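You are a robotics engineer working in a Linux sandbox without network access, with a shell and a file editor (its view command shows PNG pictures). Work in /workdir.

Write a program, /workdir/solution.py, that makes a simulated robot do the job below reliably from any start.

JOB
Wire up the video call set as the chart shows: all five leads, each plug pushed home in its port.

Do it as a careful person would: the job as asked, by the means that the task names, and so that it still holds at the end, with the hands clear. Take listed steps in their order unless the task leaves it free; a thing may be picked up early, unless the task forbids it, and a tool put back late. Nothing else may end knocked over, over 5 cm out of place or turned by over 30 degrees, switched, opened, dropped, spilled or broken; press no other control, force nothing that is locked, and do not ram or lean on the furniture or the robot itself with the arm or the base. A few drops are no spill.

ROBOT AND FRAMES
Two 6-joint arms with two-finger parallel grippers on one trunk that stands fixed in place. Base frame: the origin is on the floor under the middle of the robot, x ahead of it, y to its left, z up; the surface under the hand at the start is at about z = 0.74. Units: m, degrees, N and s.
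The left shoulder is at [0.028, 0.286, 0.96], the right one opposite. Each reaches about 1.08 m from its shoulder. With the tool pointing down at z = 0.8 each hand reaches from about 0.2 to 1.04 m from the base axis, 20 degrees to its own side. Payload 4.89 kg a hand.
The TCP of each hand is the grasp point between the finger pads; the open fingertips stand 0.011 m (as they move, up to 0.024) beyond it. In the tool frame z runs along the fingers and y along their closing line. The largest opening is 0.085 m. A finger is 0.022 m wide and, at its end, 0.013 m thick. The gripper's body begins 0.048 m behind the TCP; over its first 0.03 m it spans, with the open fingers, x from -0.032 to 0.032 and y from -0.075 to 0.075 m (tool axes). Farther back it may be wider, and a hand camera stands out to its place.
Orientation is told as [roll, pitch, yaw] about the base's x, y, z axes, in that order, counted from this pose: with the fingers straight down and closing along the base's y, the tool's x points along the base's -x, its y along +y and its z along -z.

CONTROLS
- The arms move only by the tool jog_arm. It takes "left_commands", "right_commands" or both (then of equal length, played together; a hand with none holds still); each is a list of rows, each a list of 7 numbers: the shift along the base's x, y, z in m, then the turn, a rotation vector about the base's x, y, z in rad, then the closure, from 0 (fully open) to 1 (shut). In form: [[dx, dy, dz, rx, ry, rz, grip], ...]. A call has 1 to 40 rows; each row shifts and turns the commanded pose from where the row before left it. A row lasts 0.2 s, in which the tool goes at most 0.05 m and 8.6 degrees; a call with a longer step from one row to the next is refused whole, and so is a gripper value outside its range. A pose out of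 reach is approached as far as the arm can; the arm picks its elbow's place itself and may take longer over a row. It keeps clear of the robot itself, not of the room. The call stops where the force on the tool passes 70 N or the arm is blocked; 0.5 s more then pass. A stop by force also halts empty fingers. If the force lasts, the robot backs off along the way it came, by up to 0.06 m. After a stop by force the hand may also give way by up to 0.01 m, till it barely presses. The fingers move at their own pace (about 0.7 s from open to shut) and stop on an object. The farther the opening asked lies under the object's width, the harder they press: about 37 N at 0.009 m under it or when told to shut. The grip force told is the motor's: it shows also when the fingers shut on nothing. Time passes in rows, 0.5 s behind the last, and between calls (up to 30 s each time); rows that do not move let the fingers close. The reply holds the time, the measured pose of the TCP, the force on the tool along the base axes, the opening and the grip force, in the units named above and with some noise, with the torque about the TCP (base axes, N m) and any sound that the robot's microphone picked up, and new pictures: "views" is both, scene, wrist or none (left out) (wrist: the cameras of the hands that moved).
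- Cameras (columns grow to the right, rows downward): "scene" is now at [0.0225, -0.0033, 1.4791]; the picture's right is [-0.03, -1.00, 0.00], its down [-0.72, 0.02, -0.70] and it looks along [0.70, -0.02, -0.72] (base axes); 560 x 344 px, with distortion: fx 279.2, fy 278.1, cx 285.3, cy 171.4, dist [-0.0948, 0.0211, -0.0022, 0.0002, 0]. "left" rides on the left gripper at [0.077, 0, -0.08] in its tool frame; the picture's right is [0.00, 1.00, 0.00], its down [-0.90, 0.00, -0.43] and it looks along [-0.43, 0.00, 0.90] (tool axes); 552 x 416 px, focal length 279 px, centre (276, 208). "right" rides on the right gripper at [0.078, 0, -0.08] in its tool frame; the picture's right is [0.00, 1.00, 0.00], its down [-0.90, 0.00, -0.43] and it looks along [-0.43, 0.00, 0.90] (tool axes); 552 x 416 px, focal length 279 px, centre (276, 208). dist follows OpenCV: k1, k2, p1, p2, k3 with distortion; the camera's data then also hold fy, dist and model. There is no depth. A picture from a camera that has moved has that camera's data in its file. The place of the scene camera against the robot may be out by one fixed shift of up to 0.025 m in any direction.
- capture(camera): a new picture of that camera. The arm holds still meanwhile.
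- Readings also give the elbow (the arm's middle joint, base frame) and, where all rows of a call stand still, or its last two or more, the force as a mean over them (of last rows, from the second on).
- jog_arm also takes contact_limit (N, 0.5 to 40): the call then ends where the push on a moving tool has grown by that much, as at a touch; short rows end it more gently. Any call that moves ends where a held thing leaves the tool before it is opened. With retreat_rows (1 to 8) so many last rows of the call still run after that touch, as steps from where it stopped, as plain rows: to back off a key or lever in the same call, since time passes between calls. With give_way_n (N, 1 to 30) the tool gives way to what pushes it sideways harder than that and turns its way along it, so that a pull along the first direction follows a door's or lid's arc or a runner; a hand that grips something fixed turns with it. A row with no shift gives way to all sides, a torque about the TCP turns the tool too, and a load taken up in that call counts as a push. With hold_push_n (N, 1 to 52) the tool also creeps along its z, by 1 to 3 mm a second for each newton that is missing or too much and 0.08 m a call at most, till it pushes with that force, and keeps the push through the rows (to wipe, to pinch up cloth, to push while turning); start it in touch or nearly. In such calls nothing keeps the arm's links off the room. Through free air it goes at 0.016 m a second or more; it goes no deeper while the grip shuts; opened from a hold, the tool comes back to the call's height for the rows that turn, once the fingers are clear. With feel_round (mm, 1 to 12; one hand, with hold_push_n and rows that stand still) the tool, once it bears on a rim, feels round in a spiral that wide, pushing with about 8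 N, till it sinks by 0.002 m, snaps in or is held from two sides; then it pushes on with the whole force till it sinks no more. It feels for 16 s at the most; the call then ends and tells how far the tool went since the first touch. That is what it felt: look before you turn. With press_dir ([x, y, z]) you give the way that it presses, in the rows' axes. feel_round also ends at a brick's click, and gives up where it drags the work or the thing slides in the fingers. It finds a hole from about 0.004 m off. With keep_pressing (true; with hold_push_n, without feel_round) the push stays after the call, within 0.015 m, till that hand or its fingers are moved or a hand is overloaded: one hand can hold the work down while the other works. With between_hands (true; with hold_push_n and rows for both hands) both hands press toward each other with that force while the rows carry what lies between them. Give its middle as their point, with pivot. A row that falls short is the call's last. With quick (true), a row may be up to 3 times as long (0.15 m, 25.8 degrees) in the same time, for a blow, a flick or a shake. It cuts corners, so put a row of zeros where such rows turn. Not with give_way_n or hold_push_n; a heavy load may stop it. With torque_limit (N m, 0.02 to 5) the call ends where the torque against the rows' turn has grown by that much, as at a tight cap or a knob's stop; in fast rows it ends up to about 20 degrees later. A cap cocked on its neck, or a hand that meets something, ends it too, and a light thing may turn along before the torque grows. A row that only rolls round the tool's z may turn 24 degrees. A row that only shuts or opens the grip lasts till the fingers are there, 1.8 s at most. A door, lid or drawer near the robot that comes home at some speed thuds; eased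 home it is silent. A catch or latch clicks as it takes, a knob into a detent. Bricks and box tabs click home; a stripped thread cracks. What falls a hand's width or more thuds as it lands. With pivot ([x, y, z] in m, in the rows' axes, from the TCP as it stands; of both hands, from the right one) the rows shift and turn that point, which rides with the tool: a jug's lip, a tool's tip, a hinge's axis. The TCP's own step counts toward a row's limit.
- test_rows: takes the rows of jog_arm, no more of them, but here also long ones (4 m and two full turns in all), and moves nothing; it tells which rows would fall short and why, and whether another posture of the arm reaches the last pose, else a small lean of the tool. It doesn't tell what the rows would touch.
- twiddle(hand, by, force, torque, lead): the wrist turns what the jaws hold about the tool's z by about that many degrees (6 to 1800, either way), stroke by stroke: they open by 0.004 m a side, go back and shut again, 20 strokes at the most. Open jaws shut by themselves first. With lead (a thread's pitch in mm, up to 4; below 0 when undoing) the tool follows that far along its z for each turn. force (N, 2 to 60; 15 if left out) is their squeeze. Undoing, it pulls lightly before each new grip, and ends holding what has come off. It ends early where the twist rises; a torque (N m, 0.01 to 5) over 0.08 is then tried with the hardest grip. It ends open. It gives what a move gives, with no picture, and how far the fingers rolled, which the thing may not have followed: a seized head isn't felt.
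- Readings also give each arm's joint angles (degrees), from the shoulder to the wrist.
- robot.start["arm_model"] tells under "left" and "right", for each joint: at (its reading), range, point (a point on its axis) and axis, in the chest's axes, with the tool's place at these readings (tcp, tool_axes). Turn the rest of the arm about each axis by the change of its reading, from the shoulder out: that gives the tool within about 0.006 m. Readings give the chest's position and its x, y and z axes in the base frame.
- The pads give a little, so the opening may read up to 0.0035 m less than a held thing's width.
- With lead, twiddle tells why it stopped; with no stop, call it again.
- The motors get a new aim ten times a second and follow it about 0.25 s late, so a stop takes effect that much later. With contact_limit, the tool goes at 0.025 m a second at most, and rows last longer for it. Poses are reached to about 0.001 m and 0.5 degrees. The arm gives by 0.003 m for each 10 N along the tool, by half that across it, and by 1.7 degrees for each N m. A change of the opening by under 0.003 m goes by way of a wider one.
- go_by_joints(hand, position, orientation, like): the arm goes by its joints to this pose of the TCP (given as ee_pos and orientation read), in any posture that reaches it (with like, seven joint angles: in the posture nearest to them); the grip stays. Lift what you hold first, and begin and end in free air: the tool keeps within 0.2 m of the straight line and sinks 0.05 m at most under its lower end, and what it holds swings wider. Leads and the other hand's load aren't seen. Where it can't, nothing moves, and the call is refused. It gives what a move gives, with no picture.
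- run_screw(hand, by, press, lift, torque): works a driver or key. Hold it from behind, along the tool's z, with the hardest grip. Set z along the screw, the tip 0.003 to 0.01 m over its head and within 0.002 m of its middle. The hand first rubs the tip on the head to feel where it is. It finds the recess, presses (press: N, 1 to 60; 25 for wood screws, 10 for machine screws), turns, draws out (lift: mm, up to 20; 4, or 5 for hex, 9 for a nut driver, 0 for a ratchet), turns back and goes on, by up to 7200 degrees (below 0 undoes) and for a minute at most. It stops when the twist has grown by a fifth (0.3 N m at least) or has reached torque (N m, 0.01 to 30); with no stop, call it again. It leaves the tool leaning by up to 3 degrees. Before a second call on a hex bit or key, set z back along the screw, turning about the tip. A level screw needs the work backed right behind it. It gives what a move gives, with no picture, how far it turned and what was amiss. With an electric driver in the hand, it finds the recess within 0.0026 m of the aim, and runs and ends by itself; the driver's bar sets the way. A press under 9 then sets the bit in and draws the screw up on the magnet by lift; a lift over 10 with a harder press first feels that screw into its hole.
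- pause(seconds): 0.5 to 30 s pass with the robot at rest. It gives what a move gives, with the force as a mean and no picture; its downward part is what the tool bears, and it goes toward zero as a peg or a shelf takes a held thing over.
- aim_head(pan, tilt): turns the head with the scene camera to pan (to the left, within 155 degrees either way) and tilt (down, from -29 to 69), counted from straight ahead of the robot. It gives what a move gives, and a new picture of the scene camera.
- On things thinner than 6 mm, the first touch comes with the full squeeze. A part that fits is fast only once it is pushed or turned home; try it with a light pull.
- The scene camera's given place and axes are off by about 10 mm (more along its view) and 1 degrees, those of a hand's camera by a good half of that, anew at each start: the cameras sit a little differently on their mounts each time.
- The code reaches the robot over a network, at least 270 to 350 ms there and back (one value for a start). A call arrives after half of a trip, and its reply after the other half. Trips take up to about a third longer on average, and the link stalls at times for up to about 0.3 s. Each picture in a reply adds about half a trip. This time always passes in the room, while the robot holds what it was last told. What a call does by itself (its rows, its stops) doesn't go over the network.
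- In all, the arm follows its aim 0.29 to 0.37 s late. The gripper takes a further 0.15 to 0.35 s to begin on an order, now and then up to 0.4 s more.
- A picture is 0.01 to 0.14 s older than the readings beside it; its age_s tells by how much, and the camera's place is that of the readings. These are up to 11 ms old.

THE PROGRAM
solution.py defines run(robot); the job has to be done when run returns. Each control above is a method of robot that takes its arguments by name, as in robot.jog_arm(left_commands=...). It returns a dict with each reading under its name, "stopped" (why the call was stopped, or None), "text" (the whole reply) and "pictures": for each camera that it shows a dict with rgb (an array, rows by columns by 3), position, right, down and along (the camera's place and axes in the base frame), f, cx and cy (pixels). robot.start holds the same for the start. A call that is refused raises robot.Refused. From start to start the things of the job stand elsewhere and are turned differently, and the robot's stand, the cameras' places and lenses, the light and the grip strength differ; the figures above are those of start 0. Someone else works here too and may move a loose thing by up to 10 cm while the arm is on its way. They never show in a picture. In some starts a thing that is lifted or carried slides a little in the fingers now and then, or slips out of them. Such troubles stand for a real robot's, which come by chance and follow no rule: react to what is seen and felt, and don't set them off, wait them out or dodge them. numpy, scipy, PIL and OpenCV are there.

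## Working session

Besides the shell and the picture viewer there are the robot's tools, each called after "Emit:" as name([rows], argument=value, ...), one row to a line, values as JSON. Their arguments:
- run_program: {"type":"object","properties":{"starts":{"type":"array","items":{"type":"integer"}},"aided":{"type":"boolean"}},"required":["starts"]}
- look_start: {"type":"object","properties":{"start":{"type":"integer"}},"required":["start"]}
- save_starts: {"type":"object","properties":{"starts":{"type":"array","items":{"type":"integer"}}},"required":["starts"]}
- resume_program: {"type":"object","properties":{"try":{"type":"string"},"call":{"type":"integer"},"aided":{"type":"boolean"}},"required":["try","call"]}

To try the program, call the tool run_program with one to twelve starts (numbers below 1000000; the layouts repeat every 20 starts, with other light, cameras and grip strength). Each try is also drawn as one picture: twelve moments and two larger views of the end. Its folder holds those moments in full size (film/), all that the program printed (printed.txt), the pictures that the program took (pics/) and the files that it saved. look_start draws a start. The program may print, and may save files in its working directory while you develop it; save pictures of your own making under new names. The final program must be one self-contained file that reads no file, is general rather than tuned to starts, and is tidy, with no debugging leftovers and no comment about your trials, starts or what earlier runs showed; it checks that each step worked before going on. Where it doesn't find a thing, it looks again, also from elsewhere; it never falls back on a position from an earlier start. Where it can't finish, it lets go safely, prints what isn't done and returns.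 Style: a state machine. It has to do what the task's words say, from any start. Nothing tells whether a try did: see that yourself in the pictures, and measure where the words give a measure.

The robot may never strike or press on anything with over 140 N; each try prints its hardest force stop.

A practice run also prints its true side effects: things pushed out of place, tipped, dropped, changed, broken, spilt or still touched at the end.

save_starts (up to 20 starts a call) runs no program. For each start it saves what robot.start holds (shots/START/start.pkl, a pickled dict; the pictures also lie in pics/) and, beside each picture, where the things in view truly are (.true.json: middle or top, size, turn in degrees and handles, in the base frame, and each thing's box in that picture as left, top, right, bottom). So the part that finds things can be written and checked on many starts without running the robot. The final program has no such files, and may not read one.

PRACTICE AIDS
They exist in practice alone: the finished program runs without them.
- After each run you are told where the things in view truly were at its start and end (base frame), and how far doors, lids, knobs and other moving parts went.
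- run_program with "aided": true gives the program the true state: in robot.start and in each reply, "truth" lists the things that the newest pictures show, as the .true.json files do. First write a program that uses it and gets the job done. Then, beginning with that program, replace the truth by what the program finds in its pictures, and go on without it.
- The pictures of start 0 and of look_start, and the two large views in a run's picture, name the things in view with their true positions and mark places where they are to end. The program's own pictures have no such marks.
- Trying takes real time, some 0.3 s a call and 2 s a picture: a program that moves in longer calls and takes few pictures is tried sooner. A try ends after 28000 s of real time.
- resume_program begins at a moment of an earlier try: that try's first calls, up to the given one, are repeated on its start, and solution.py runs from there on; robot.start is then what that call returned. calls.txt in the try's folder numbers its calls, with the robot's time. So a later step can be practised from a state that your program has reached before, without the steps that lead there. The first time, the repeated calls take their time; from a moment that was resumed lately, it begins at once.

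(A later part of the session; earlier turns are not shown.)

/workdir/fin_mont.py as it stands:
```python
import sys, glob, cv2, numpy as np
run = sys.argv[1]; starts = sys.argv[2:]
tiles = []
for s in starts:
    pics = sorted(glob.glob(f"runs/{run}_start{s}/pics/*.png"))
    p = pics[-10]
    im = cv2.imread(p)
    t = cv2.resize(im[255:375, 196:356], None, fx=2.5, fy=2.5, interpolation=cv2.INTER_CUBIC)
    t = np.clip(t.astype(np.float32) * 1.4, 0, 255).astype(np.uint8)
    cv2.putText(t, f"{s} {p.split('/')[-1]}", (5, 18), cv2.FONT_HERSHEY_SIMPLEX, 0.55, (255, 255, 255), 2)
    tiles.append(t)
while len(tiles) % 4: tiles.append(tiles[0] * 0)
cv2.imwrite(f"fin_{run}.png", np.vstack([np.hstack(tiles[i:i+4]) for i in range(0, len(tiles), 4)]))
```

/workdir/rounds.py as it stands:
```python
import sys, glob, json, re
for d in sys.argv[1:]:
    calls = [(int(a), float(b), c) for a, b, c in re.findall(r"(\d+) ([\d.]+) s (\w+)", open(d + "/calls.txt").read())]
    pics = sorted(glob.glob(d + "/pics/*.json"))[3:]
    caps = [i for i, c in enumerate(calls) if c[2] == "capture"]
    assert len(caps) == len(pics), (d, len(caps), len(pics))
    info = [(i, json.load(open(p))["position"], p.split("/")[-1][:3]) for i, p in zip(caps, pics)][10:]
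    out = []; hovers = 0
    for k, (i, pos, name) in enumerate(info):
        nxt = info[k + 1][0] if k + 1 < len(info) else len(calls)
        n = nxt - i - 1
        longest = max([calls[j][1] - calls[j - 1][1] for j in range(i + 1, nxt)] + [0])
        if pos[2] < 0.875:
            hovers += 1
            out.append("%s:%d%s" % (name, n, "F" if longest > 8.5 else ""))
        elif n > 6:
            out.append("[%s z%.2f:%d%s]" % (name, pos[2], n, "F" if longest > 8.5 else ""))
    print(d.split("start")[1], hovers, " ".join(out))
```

Emit:
run_program(starts=[9402,9424,9448,9469,9491,9514,9537,9559,9560,9573,9586,9605])

```text
start 9402: the program ran to its end; ended at 561 s after 246 calls; force stops 0; side effects: none; picture: runs/031_start9402/film.png
truly, at the start (base frame, m): green lead middle [0.495, 0.186, 0.742]; green plug middle [0.622, 0.235, 0.745], turned -85.0 degrees; green plug middle [0.627, 0.175, 0.745], turned -85.0 degrees; red lead middle [0.369, 0.253, 0.742]; red plug middle [0.496, 0.291, 0.745], turned -86.0 degrees; red plug middle [0.5, 0.231, 0.745], turned -86.0 degrees; blue lead middle [0.455, -0.021, 0.742]; blue plug middle [0.574, 0.049, 0.745], turned -72.0 degrees; blue plug middle [0.582, -0.011, 0.745], turned -70.0 degrees; yellow lead middle [0.492, -0.169, 0.742]; yellow plug middle [0.631, -0.173, 0.746], turned -117.0 degrees; yellow plug middle [0.604, -0.227, 0.746], turned -117.0 degrees; white lead middle [0.414, -0.1, 0.743]; white plug middle [0.538, -0.068, 0.746], turned -89.0 degrees; white plug middle [0.549, -0.125, 0.746], turned -92.0 degrees; processor middle [0.715, 0.495, 0.761], turned -90.0 degrees
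truly, at the end (base frame, m): green lead middle [0.536, 0.241, 0.754]; green plug middle [0.653, 0.192, 0.77], turned -90.0 degrees; red lead middle [0.524, 0.208, 0.754]; red plug middle [0.649, 0.276, 0.77], turned -90.0 degrees; red plug middle [0.649, 0.132, 0.77], turned -90.0 degrees; blue lead middle [0.523, 0.037, 0.754]; blue plug middle [0.65, 0.072, 0.77], turned -90.0 degrees; blue plug middle [0.651, -0.008, 0.77], turned -90.0 degrees; yellow lead middle [0.532, -0.17, 0.753]; yellow plug middle [0.653, -0.068, 0.77], turned -90.0 degrees; yellow plug middle [0.653, -0.208, 0.77], turned -90.0 degrees; white lead middle [0.525, -0.194, 0.754]; white plug middle [0.651, -0.128, 0.77], turned -90.0 degrees; white plug middle [0.651, -0.268, 0.77], turned -90.0 degrees; power supply middle [0.47, 0.5, 0.781], turned 0.0 degrees; blue drive middle [0.56, -0.44, 0.748], turned -94.0 degrees
All five leads are plugged in.

start 9424: the program ran to its end; ended at 689 s after 303 calls; force stops 0; side effects: none; picture: runs/031_start9424/film.png
truly, at the start (base frame, m): green lead middle [0.597, 0.093, 0.742]; green plug middle [0.689, 0.055, 0.745], turned -89.0 degrees; green plug middle [0.691, -0.005, 0.745], turned -89.0 degrees; red lead middle [0.53, 0.268, 0.742]; red plug middle [0.662, 0.286, 0.745], turned -96.0 degrees; red plug middle [0.656, 0.226, 0.745], turned -96.0 degrees; blue lead middle [0.478, 0.036, 0.742]; blue plug middle [0.61, 0.054, 0.745], turned -95.0 degrees; blue plug middle [0.604, -0.006, 0.745], turned -95.0 degrees; yellow lead middle [0.455, -0.297, 0.742]; yellow plug middle [0.555, -0.207, 0.746], turned -61.0 degrees; yellow plug middle [0.585, -0.259, 0.746], turned -61.0 degrees; white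 lead middle [0.591, -0.168, 0.742]; white plug middle [0.707, -0.153, 0.746], turned -75.0 degrees; white plug middle [0.723, -0.211, 0.746], turned -75.0 degrees; power supply middle [0.57, 0.45, 0.781], turned 0.0 degrees
truly, at the end (base frame, m): green lead middle [0.67, 0.199, 0.776]; green plug middle [0.753, 0.142, 0.77], turned -89.0 degrees; red lead middle [0.624, 0.152, 0.754]; red plug middle [0.749, 0.226, 0.77], turned -90.0 degrees; red plug middle [0.749, 0.082, 0.77], turned -90.0 degrees; blue lead middle [0.623, -0.023, 0.754]; blue plug middle [0.751, 0.022, 0.77], turned -90.0 degrees; blue plug middle [0.751, -0.058, 0.77], turned -90.0 degrees; yellow lead middle [0.625, -0.187, 0.753]; yellow plug middle [0.753, -0.118, 0.77], turned -90.0 degrees; yellow plug middle [0.754, -0.258, 0.77], turned -90.0 degrees; white lead middle [0.636, -0.21, 0.753]; white plug middle [0.751, -0.178, 0.77], turned -90.0 degrees; white plug middle [0.751, -0.318, 0.77], turned -90.0 degrees; power supply middle [0.57, 0.45, 0.781], turned 0.0 degrees; blue drive middle [0.66, -0.49, 0.748], turned -94.0 degrees
truly, parts that move: green mailer left inner wall turns from 90 (shut) to 0 (open) degrees: 0 at the start, 0 to 0 on the way, 0 at the end
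All five leads are plugged in.

start 9448: the program ran to its end; ended at 668 s after 285 calls; force stops 0; side effects: none; picture: runs/031_start9448/film.png
truly, at the start (base frame, m): green lead middle [0.563, -0.01, 0.743]; green plug middle [0.667, 0.077, 0.745], turned -63.0 degrees; green plug middle [0.693, 0.022, 0.745], turned -62.0 degrees; red lead middle [0.623, 0.116, 0.742]; red plug middle [0.722, 0.204, 0.745], turned -62.0 degrees; red plug middle [0.75, 0.151, 0.745], turned -62.0 degrees; blue lead middle [0.585, -0.081, 0.743]; blue plug middle [0.714, -0.05, 0.745], turned -87.0 degrees; blue plug middle [0.715, -0.107, 0.745], turned -90.0 degrees; yellow lead middle [0.655, -0.44, 0.742]; yellow plug middle [0.751, -0.345, 0.746], turned -58.0 degrees; yellow plug middle [0.782, -0.396, 0.746], turned -58.0 degrees; white lead middle [0.635, -0.213, 0.742]; white plug middle [0.764, -0.183, 0.746], turned -90.0 degrees; white plug middle [0.764, -0.243, 0.746], turned -90.0 degrees; power supply middle [0.62, 0.4, 0.781], turned 0.0 degrees
truly, at the end (base frame, m): green lead middle [0.69, 0.134, 0.756]; green plug middle [0.803, 0.258, 0.77], turned -90.0 degrees; green plug middle [0.803, 0.092, 0.77], turned -90.0 degrees; red lead middle [0.674, 0.104, 0.753]; red plug middle [0.799, 0.176, 0.77], turned -90.0 degrees; red plug middle [0.799, 0.032, 0.77], turned -90.0 degrees; blue lead middle [0.689, -0.026, 0.755]; blue plug middle [0.8, -0.028, 0.771], turned -90.0 degrees; blue plug middle [0.8, -0.108, 0.77], turned -90.0 degrees; yellow lead middle [0.679, -0.262, 0.753]; yellow plug middle [0.804, -0.168, 0.77], turned -90.0 degrees; yellow plug middle [0.803, -0.308, 0.771], turned -90.0 degrees; white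 lead middle [0.675, -0.288, 0.754]; white plug middle [0.801, -0.228, 0.77], turned -90.0 degrees; white plug middle [0.801, -0.368, 0.77], turned -90.0 degrees; power supply middle [0.62, 0.4, 0.781], turned 0.0 degrees
All five leads are plugged in.

start 9469: the program ran to its end; ended at 1309 s after 758 calls; force stops 0; side effects: none; picture: runs/031_start9469/film.png
truly, at the start (base frame, m): green lead middle [0.641, 0.12, 0.742]; green plug middle [0.74, 0.213, 0.745], turned -59.0 degrees; green plug middle [0.769, 0.161, 0.745], turned -60.0 degrees; red lead middle [0.523, 0.271, 0.742]; red plug middle [0.654, 0.29, 0.745], turned -95.0 degrees; red plug middle [0.649, 0.23, 0.745], turned -95.0 degrees; blue lead middle [0.542, 0.041, 0.743]; blue plug middle [0.67, 0.052, 0.745], turned -97.0 degrees; blue plug middle [0.672, 0.006, 0.745], turned -94.0 degrees; yellow lead middle [0.51, -0.201, 0.742]; yellow plug middle [0.629, -0.139, 0.746], turned -75.0 degrees; yellow plug middle [0.645, -0.197, 0.746], turned -75.0 degrees; white lead middle [0.648, -0.059, 0.742]; white plug middle [0.778, -0.032, 0.746], turned -91.0 degrees; white plug middle [0.776, -0.092, 0.746], turned -91.0 degrees; orange drive middle [0.56, -0.49, 0.748], turned -87.0 degrees
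truly, at the end (base frame, m): green lead middle [0.687, 0.19, 0.753]; green plug middle [0.803, 0.308, 0.77], turned -90.0 degrees; green plug middle [0.803, 0.142, 0.77], turned -90.0 degrees; red lead middle [0.674, 0.156, 0.754]; red plug middle [0.799, 0.226, 0.77], turned -90.0 degrees; red plug middle [0.799, 0.082, 0.77], turned -90.0 degrees; blue lead middle [0.673, -0.023, 0.755]; blue plug middle [0.8, 0.022, 0.77], turned -90.0 degrees; blue plug middle [0.801, -0.058, 0.77], turned -90.0 degrees; yellow lead middle [0.641, -0.122, 0.748]; yellow plug middle [0.804, -0.118, 0.77], turned -90.0 degrees; yellow plug middle [0.692, -0.249, 0.746], turned -127.0 degrees; white lead middle [0.693, -0.261, 0.759]; white plug middle [0.8, -0.179, 0.77], turned -87.0 degrees; white plug middle [0.801, -0.318, 0.77], turned -90.0 degrees; power supply middle [0.62, 0.45, 0.781], turned 0.0 degrees
Not done (ports counted from the left): port 9 has no yellow plug

start 9491: the program ran to its end; ended at 567 s after 231 calls; force stops 0; side effects: none; picture: runs/031_start9491/film.png
truly, at the start (base frame, m): green lead middle [0.376, -0.019, 0.761]; green plug middle [0.505, 0.03, 0.745], turned 117.0 degrees; green plug middle [0.491, -0.072, 0.745], turned 39.0 degrees; red lead middle [0.486, 0.203, 0.742]; red plug middle [0.613, 0.166, 0.745], turned -119.0 degrees; red plug middle [0.584, 0.114, 0.745], turned -119.0 degrees; blue lead middle [0.499, -0.176, 0.742]; blue plug middle [0.615, -0.112, 0.745], turned -76.0 degrees; blue plug middle [0.631, -0.17, 0.745], turned -74.0 degrees; yellow lead middle [0.42, -0.407, 0.742]; yellow plug middle [0.553, -0.386, 0.746], turned -94.0 degrees; yellow plug middle [0.549, -0.446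, 0.746], turned -94.0 degrees; white lead middle [0.406, -0.101, 0.743]; white plug middle [0.538, -0.098, 0.746], turned -100.0 degrees; white plug middle [0.527, -0.157, 0.747], turned -103.0 degrees; blue drive middle [0.56, -0.59, 0.748], turned -94.0 degrees
truly, at the end (base frame, m): green lead middle [0.529, 0.119, 0.767]; green plug middle [0.653, 0.208, 0.77], turned -103.0 degrees; green plug middle [0.653, 0.042, 0.77], turned -63.0 degrees; red lead middle [0.53, 0.082, 0.753]; red plug middle [0.649, 0.126, 0.77], turned -90.0 degrees; red plug middle [0.649, -0.018, 0.77], turned -90.0 degrees; blue lead middle [0.523, -0.113, 0.754]; blue plug middle [0.651, -0.078, 0.77], turned -90.0 degrees; blue plug middle [0.651, -0.158, 0.77], turned -90.0 degrees; yellow lead middle [0.526, -0.29, 0.753]; yellow plug middle [0.654, -0.218, 0.77], turned -90.0 degrees; yellow plug middle [0.654, -0.357, 0.77], turned -90.0 degrees; white lead middle [0.524, -0.351, 0.755]; white plug middle [0.651, -0.278, 0.77], turned -90.0 degrees; white plug middle [0.651, -0.418, 0.771], turned -90.0 degrees; power supply middle [0.47, 0.35, 0.781], turned 0.0 degrees
All five leads are plugged in.

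start 9514: the program ran to its end; ended at 590 s after 244 calls; force stops 0; side effects: none; picture: runs/031_start9514/film.png
truly, at the start (base frame, m): green lead middle [0.48, 0.177, 0.743]; green plug middle [0.614, 0.176, 0.745], turned -101.0 degrees; green plug middle [0.602, 0.118, 0.745], turned -105.0 degrees; red lead middle [0.489, 0.279, 0.743]; red plug middle [0.595, 0.358, 0.745], turned -66.0 degrees; red plug middle [0.619, 0.303, 0.745], turned -66.0 degrees; blue lead middle [0.449, 0.023, 0.742]; blue plug middle [0.574, 0.066, 0.745], turned -84.0 degrees; blue plug middle [0.58, 0.006, 0.745], turned -84.0 degrees; yellow lead middle [0.521, -0.186, 0.743]; yellow plug middle [0.647, -0.18, 0.747], turned -100.0 degrees; yellow plug middle [0.652, -0.24, 0.746], turned -100.0 degrees; white lead middle [0.533, -0.131, 0.743]; white plug middle [0.636, -0.041, 0.746], turned -57.0 degrees; white plug middle [0.659, -0.1, 0.746], turned -60.0 degrees; power supply middle [0.52, 0.5, 0.781], turned 0.0 degrees
truly, at the end (base frame, m): green lead middle [0.576, 0.277, 0.754]; green plug middle [0.703, 0.358, 0.77], turned -90.0 degrees; green plug middle [0.703, 0.192, 0.77], turned -90.0 degrees; red lead middle [0.574, 0.204, 0.753]; red plug middle [0.699, 0.276, 0.77], turned -90.0 degrees; red plug middle [0.699, 0.132, 0.77], turned -90.0 degrees; blue lead middle [0.573, 0.027, 0.754]; blue plug middle [0.7, 0.072, 0.77], turned -90.0 degrees; blue plug middle [0.701, -0.008, 0.77], turned -90.0 degrees; yellow lead middle [0.583, -0.151, 0.755]; yellow plug middle [0.704, -0.068, 0.77], turned -90.0 degrees; yellow plug middle [0.704, -0.208, 0.77], turned -90.0 degrees; white lead middle [0.604, -0.144, 0.756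]; white plug middle [0.701, -0.128, 0.77], turned -90.0 degrees; white plug middle [0.701, -0.268, 0.77], turned -91.0 degrees; power supply middle [0.52, 0.5, 0.781], turned 0.0 degrees
All five leads are plugged in.

start 9537: the program ran to its end; ended at 658 s after 280 calls; force stops 0; side effects: none; picture: runs/031_start9537/film.png
truly, at the start (base frame, m): green lead middle [0.538, 0.208, 0.744]; green plug middle [0.665, 0.245, 0.745], turned -85.0 degrees; green plug middle [0.669, 0.185, 0.745], turned -86.0 degrees; red lead middle [0.411, 0.244, 0.742]; red plug middle [0.543, 0.238, 0.745], turned -106.0 degrees; red plug middle [0.527, 0.18, 0.745], turned -106.0 degrees; blue lead middle [0.513, 0.108, 0.742]; blue plug middle [0.645, 0.103, 0.745], turned -105.0 degrees; blue plug middle [0.629, 0.045, 0.745], turned -105.0 degrees; yellow lead middle [0.525, -0.219, 0.742]; yellow plug middle [0.65, -0.167, 0.746], turned -80.0 degrees; yellow plug middle [0.66, -0.226, 0.746], turned -80.0 degrees; white lead middle [0.453, 0.0, 0.742]; white plug middle [0.584, -0.017, 0.746], turned -110.0 degrees; white plug middle [0.563, -0.073, 0.746], turned -110.0 degrees; processor middle [0.765, 0.495, 0.761], turned -90.0 degrees
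truly, at the end (base frame, m): green lead middle [0.577, 0.278, 0.754]; green plug middle [0.703, 0.358, 0.77], turned -90.0 degrees; green plug middle [0.703, 0.192, 0.77], turned -90.0 degrees; red lead middle [0.574, 0.199, 0.753]; red plug middle [0.699, 0.276, 0.77], turned -90.0 degrees; red plug middle [0.699, 0.132, 0.77], turned -90.0 degrees; blue lead middle [0.573, 0.027, 0.754]; blue plug middle [0.701, 0.072, 0.77], turned -90.0 degrees; blue plug middle [0.701, -0.008, 0.77], turned -90.0 degrees; yellow lead middle [0.575, -0.141, 0.752]; yellow plug middle [0.703, -0.068, 0.77], turned -88.0 degrees; yellow plug middle [0.703, -0.208, 0.77], turned -90.0 degrees; white lead middle [0.574, -0.201, 0.755]; white plug middle [0.701, -0.128, 0.771], turned -90.0 degrees; white plug middle [0.701, -0.268, 0.77], turned -90.0 degrees; power supply middle [0.52, 0.5, 0.781], turned 0.0 degrees
All five leads are plugged in.

start 9559: the program ran to its end; ended at 616 s after 263 calls; force stops 0; side effects: none; picture: runs/031_start9559/film.png
truly, at the start (base frame, m): green lead middle [0.576, 0.069, 0.742]; green plug middle [0.705, 0.107, 0.745], turned -86.0 degrees; green plug middle [0.709, 0.047, 0.745], turned -86.0 degrees; red lead middle [0.556, 0.191, 0.742]; red plug middle [0.678, 0.243, 0.745], turned -80.0 degrees; red plug middle [0.689, 0.184, 0.745], turned -80.0 degrees; blue lead middle [0.499, -0.091, 0.742]; blue plug middle [0.609, -0.015, 0.745], turned -68.0 degrees; blue plug middle [0.631, -0.071, 0.745], turned -68.0 degrees; yellow lead middle [0.536, -0.252, 0.742]; yellow plug middle [0.663, -0.296, 0.746], turned -117.0 degrees; yellow plug middle [0.631, -0.346, 0.746], turned -122.0 degrees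; white lead middle [0.46, -0.198, 0.743]; white plug middle [0.589, -0.142, 0.746], turned -75.0 degrees; white plug middle [0.581, -0.192, 0.747], turned -72.0 degrees; power supply middle [0.57, 0.4, 0.781], turned 0.0 degrees
truly, at the end (base frame, m): green lead middle [0.63, 0.155, 0.755]; green plug middle [0.753, 0.258, 0.77], turned -90.0 degrees; green plug middle [0.753, 0.092, 0.77], turned -90.0 degrees; red lead middle [0.626, 0.118, 0.755]; red plug middle [0.749, 0.176, 0.771], turned -90.0 degrees; red plug middle [0.749, 0.032, 0.77], turned -90.0 degrees; blue lead middle [0.623, -0.073, 0.754]; blue plug middle [0.751, -0.028, 0.77], turned -90.0 degrees; blue plug middle [0.751, -0.108, 0.77], turned -90.0 degrees; yellow lead middle [0.626, -0.247, 0.754]; yellow plug middle [0.753, -0.168, 0.77], turned -90.0 degrees; yellow plug middle [0.754, -0.308, 0.77], turned -90.0 degrees; white lead middle [0.629, -0.273, 0.753]; white plug middle [0.751, -0.228, 0.77], turned -90.0 degrees; white plug middle [0.751, -0.367, 0.77], turned -92.0 degrees; power supply middle [0.57, 0.4, 0.781], turned 0.0 degrees
All five leads are plugged in.

start 9560: the program ran to its end; ended at 664 s after 289 calls; force stops 0; side effects: none; picture: runs/031_start9560/film.png
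truly, at the start (base frame, m): green lead middle [0.584, 0.083, 0.742]; green plug middle [0.715, 0.106, 0.745], turned -93.0 degrees; green plug middle [0.713, 0.032, 0.745], turned -103.0 degrees; red lead middle [0.645, 0.259, 0.742]; red plug middle [0.774, 0.23, 0.745], turned -116.0 degrees; red plug middle [0.748, 0.176, 0.745], turned -116.0 degrees; blue lead middle [0.659, 0.049, 0.743]; blue plug middle [0.787, 0.072, 0.745], turned -89.0 degrees; blue plug middle [0.79, 0.012, 0.745], turned -95.0 degrees; yellow lead middle [0.574, -0.235, 0.743]; yellow plug middle [0.703, -0.19, 0.746], turned -84.0 degrees; yellow plug middle [0.705, -0.25, 0.746], turned -78.0 degrees; white lead middle [0.679, -0.209, 0.742]; white plug middle [0.802, -0.165, 0.746], turned -84.0 degrees; white plug middle [0.812, -0.224, 0.746], turned -83.0 degrees; power supply middle [0.67, 0.4, 0.781], turned 0.0 degrees
truly, at the end (base frame, m): green lead middle [0.731, 0.151, 0.755]; green plug middle [0.853, 0.092, 0.77], turned -90.0 degrees; red lead middle [0.725, 0.116, 0.755]; red plug middle [0.849, 0.176, 0.771], turned -90.0 degrees; red plug middle [0.849, 0.032, 0.77], turned -90.0 degrees; blue lead middle [0.723, -0.072, 0.754]; blue plug middle [0.85, -0.028, 0.77], turned -90.0 degrees; blue plug middle [0.851, -0.108, 0.77], turned -90.0 degrees; yellow lead middle [0.726, -0.232, 0.753]; yellow plug middle [0.853, -0.168, 0.77], turned -90.0 degrees; yellow plug middle [0.854, -0.307, 0.77], turned -90.0 degrees; white lead middle [0.725, -0.3, 0.754]; white plug middle [0.851, -0.228, 0.77], turned -90.0 degrees; white plug middle [0.851, -0.368, 0.77], turned -90.0 degrees; power supply middle [0.67, 0.4, 0.781], turned 0.0 degrees; blue drive middle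 [0.76, -0.54, 0.748], turned -94.0 degrees
All five leads are plugged in.

start 9573: the program ran to its end; ended at 625 s after 260 calls; force stops 0; side effects: none; picture: runs/031_start9573/film.png
truly, at the start (base frame, m): green lead middle [0.612, 0.016, 0.742]; green plug middle [0.709, 0.109, 0.745], turned -59.0 degrees; green plug middle [0.74, 0.058, 0.745], turned -59.0 degrees; red lead middle [0.636, 0.214, 0.742]; red plug middle [0.769, 0.216, 0.745], turned -102.0 degrees; red plug middle [0.756, 0.158, 0.745], turned -102.0 degrees; blue lead middle [0.558, -0.109, 0.743]; blue plug middle [0.652, -0.014, 0.745], turned -57.0 degrees; blue plug middle [0.68, -0.061, 0.746], turned -56.0 degrees; yellow lead middle [0.661, -0.299, 0.742]; yellow plug middle [0.789, -0.34, 0.746], turned -120.0 degrees; yellow plug middle [0.759, -0.392, 0.746], turned -120.0 degrees; white lead middle [0.654, -0.122, 0.743]; white plug middle [0.773, -0.067, 0.746], turned -76.0 degrees; white plug middle [0.787, -0.125, 0.746], turned -78.0 degrees; power supply middle [0.62, 0.4, 0.781], turned 0.0 degrees
truly, at the end (base frame, m): green lead middle [0.678, 0.165, 0.754]; green plug middle [0.803, 0.092, 0.77], turned -90.0 degrees; red lead middle [0.681, 0.135, 0.754]; red plug middle [0.799, 0.176, 0.77], turned -90.0 degrees; red plug middle [0.799, 0.032, 0.769], turned -90.0 degrees; blue lead middle [0.675, -0.084, 0.753]; blue plug middle [0.8, -0.028, 0.77], turned -90.0 degrees; blue plug middle [0.799, -0.109, 0.771], turned -88.0 degrees; yellow lead middle [0.732, -0.189, 0.767]; yellow plug middle [0.803, -0.167, 0.771], turned -91.0 degrees; yellow plug middle [0.803, -0.308, 0.77], turned -90.0 degrees; white lead middle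 [0.723, -0.226, 0.76]; white plug middle [0.801, -0.228, 0.77], turned -90.0 degrees; white plug middle [0.801, -0.368, 0.77], turned -91.0 degrees; power supply middle [0.62, 0.4, 0.781], turned 0.0 degrees; blue drive middle [0.71, -0.54, 0.748], turned -94.0 degrees
All five leads are plugged in.

start 9586: the program ran to its end; ended at 552 s after 231 calls; force stops 0; side effects: none; picture: runs/031_start9586/film.png
truly, at the start (base frame, m): green lead middle [0.513, 0.1, 0.742]; green plug middle [0.639, 0.051, 0.745], turned -124.0 degrees; green plug middle [0.605, 0.002, 0.745], turned -124.0 degrees; red lead middle [0.539, 0.227, 0.742]; red plug middle [0.671, 0.209, 0.745], turned -111.0 degrees; red plug middle [0.649, 0.153, 0.745], turned -111.0 degrees; blue lead middle [0.53, -0.034, 0.742]; blue plug middle [0.657, -0.075, 0.745], turned -121.0 degrees; blue plug middle [0.626, -0.126, 0.745], turned -121.0 degrees; yellow lead middle [0.546, -0.363, 0.742]; yellow plug middle [0.678, -0.341, 0.746], turned -93.0 degrees; yellow plug middle [0.675, -0.4, 0.746], turned -93.0 degrees; white lead middle [0.468, -0.236, 0.742]; white plug middle [0.598, -0.209, 0.746], turned -91.0 degrees; white plug middle [0.597, -0.269, 0.746], turned -91.0 degrees; power supply middle [0.57, 0.35, 0.781], turned 0.0 degrees
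truly, at the end (base frame, m): green lead middle [0.626, 0.127, 0.753]; green plug middle [0.753, 0.042, 0.77], turned -90.0 degrees; red lead middle [0.643, 0.103, 0.754]; red plug middle [0.749, 0.126, 0.77], turned -90.0 degrees; red plug middle [0.749, -0.018, 0.769], turned -91.0 degrees; blue lead middle [0.623, -0.123, 0.754]; blue plug middle [0.751, -0.078, 0.77], turned -90.0 degrees; blue plug middle [0.751, -0.157, 0.77], turned -90.0 degrees; yellow lead middle [0.626, -0.292, 0.754]; yellow plug middle [0.754, -0.218, 0.77], turned -90.0 degrees; yellow plug middle [0.754, -0.358, 0.77], turned -90.0 degrees; white lead middle [0.632, -0.317, 0.753]; white plug middle [0.751, -0.278, 0.77], turned -90.0 degrees; white plug middle [0.751, -0.418, 0.77], turned -90.0 degrees; power supply middle [0.57, 0.35, 0.781], turned 0.0 degrees; blue drive middle [0.66, -0.59, 0.748], turned -94.0 degrees
All five leads are plugged in.

start 9605: the program ran to its end; ended at 547 s after 229 calls; force stops 0; side effects: none; picture: runs/031_start9605/film.png
truly, at the start (base frame, m): green lead middle [0.603, 0.125, 0.742]; green plug middle [0.723, 0.184, 0.745], turned -74.0 degrees; green plug middle [0.739, 0.127, 0.745], turned -78.0 degrees; red lead middle [0.576, 0.217, 0.742]; red plug middle [0.674, 0.308, 0.745], turned -57.0 degrees; red plug middle [0.703, 0.255, 0.745], turned -60.0 degrees; blue lead middle [0.653, 0.04, 0.742]; blue plug middle [0.782, 0.072, 0.745], turned -89.0 degrees; blue plug middle [0.783, 0.012, 0.745], turned -89.0 degrees; yellow lead middle [0.534, -0.199, 0.742]; yellow plug middle [0.668, -0.186, 0.746], turned -97.0 degrees; yellow plug middle [0.66, -0.245, 0.746], turned -97.0 degrees;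 white lead middle [0.69, -0.118, 0.742]; white plug middle [0.789, -0.033, 0.746], turned -58.0 degrees; white plug middle [0.821, -0.084, 0.746], turned -58.0 degrees; power supply middle [0.67, 0.5, 0.781], turned 0.0 degrees
truly, at the end (base frame, m): green lead middle [0.727, 0.266, 0.755]; green plug middle [0.853, 0.358, 0.77], turned -90.0 degrees; green plug middle [0.853, 0.192, 0.77], turned -90.0 degrees; red lead middle [0.732, 0.237, 0.754]; red plug middle [0.849, 0.276, 0.771], turned -90.0 degrees; red plug middle [0.849, 0.132, 0.77], turned -90.0 degrees; blue lead middle [0.723, 0.027, 0.754]; blue plug middle [0.85, 0.072, 0.77], turned -90.0 degrees; blue plug middle [0.851, -0.008, 0.77], turned -90.0 degrees; yellow lead middle [0.726, -0.131, 0.753]; yellow plug middle [0.854, -0.068, 0.77], turned -90.0 degrees; yellow plug middle [0.853, -0.208, 0.77], turned -90.0 degrees; white lead middle [0.74, -0.154, 0.753]; white plug middle [0.851, -0.128, 0.77], turned -90.0 degrees; white plug middle [0.851, -0.268, 0.77], turned -90.0 degrees; power supply middle [0.67, 0.5, 0.781], turned 0.0 degrees
All five leads are plugged in.
```

```bash
cd /workdir && python3 rounds.py runs/031_* ; python3 fin_mont.py 031 9402 9424 9560 9573 9586; ls runs/031_start9469 runs/031_start9469/pics | head -50; ls runs/031_start9469/pics | wc -l
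```

```text
9402 10 039:9 062:9 085:9 107:9 130:11 152:9 173:13 [193 z0.91:8] 210:9 229:9 249:9
9424 11 041:9F 069:11 095:9 121:9 149:7 176:9 207:9 237:11 258:9 284:11 309:11
9448 12 040:9F 064:9 087:9 109:9 131:13 [151 z0.91:8] 170:9 192:11 214:9 234:9 252:11 273:9 292:9
9469 10 040:9F 065:9 089:15 120:9 156:9 183:9 208:9 233:9 259:9F 284:9
9491 10 040:9 064:9 089:11F 113:9 135:9 154:9 173:9F 194:9 214:9 233:9
9514 11 041:9 065:9 086:9F 108:9 128:9 149:9 170:9 190:9 210:9 229:9 248:9
9537 12 041:7 063:11 099:9 123:11F 147:9 167:9 187:9 206:9 225:9 246:12 269:9 287:9
9559 11 040:9 065:9 088:9F 113:9 138:9 162:9 184:9 205:11 226:9 246:9 266:11
9560 11 040:9 064:9 [086 z0.94:8] 111:6 [125 z0.94:14] 154:11 176:9 196:9 216:9 235:9 254:9 274:9 294:11
9573 11 040:9 065:9 086:9 108:9 130:10 154:11 178:13F 203:9 221:9 240:9 261:11
9586 10 040:9F 064:9 087:9 109:9 130:9F 150:9 169:9 190:10 211:9 231:11
9605 10 040:9 064:11 088:9F 110:9 131:9 152:9 173:9 193:9 213:9F 231:9
runs/031_start9469:
calls.txt
film
film.png
pics
printed.txt
solution.py

runs/031_start9469/pics:
000_left.json
000_left.png
000_right.json
000_right.png
000_scene.json
000_scene.png
001_left.json
001_left.png
002_right.json
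002_right.png
004_left.json
004_left.png
007_right.json
007_right.png
010_left.json
010_left.png
012_left.json
012_left.png
015_left.json
015_left.png
020_right.json
020_right.png
022_right.json
022_right.png
025_right.json
025_right.png
030_left.json
030_left.png
032_right.json
032_right.png
036_right.json
036_right.png
040_right.json
040_right.png
055_right.json
055_right.png
057_left.json
057_left.png
061_right.json
061_right.png
065_right.json
636
```

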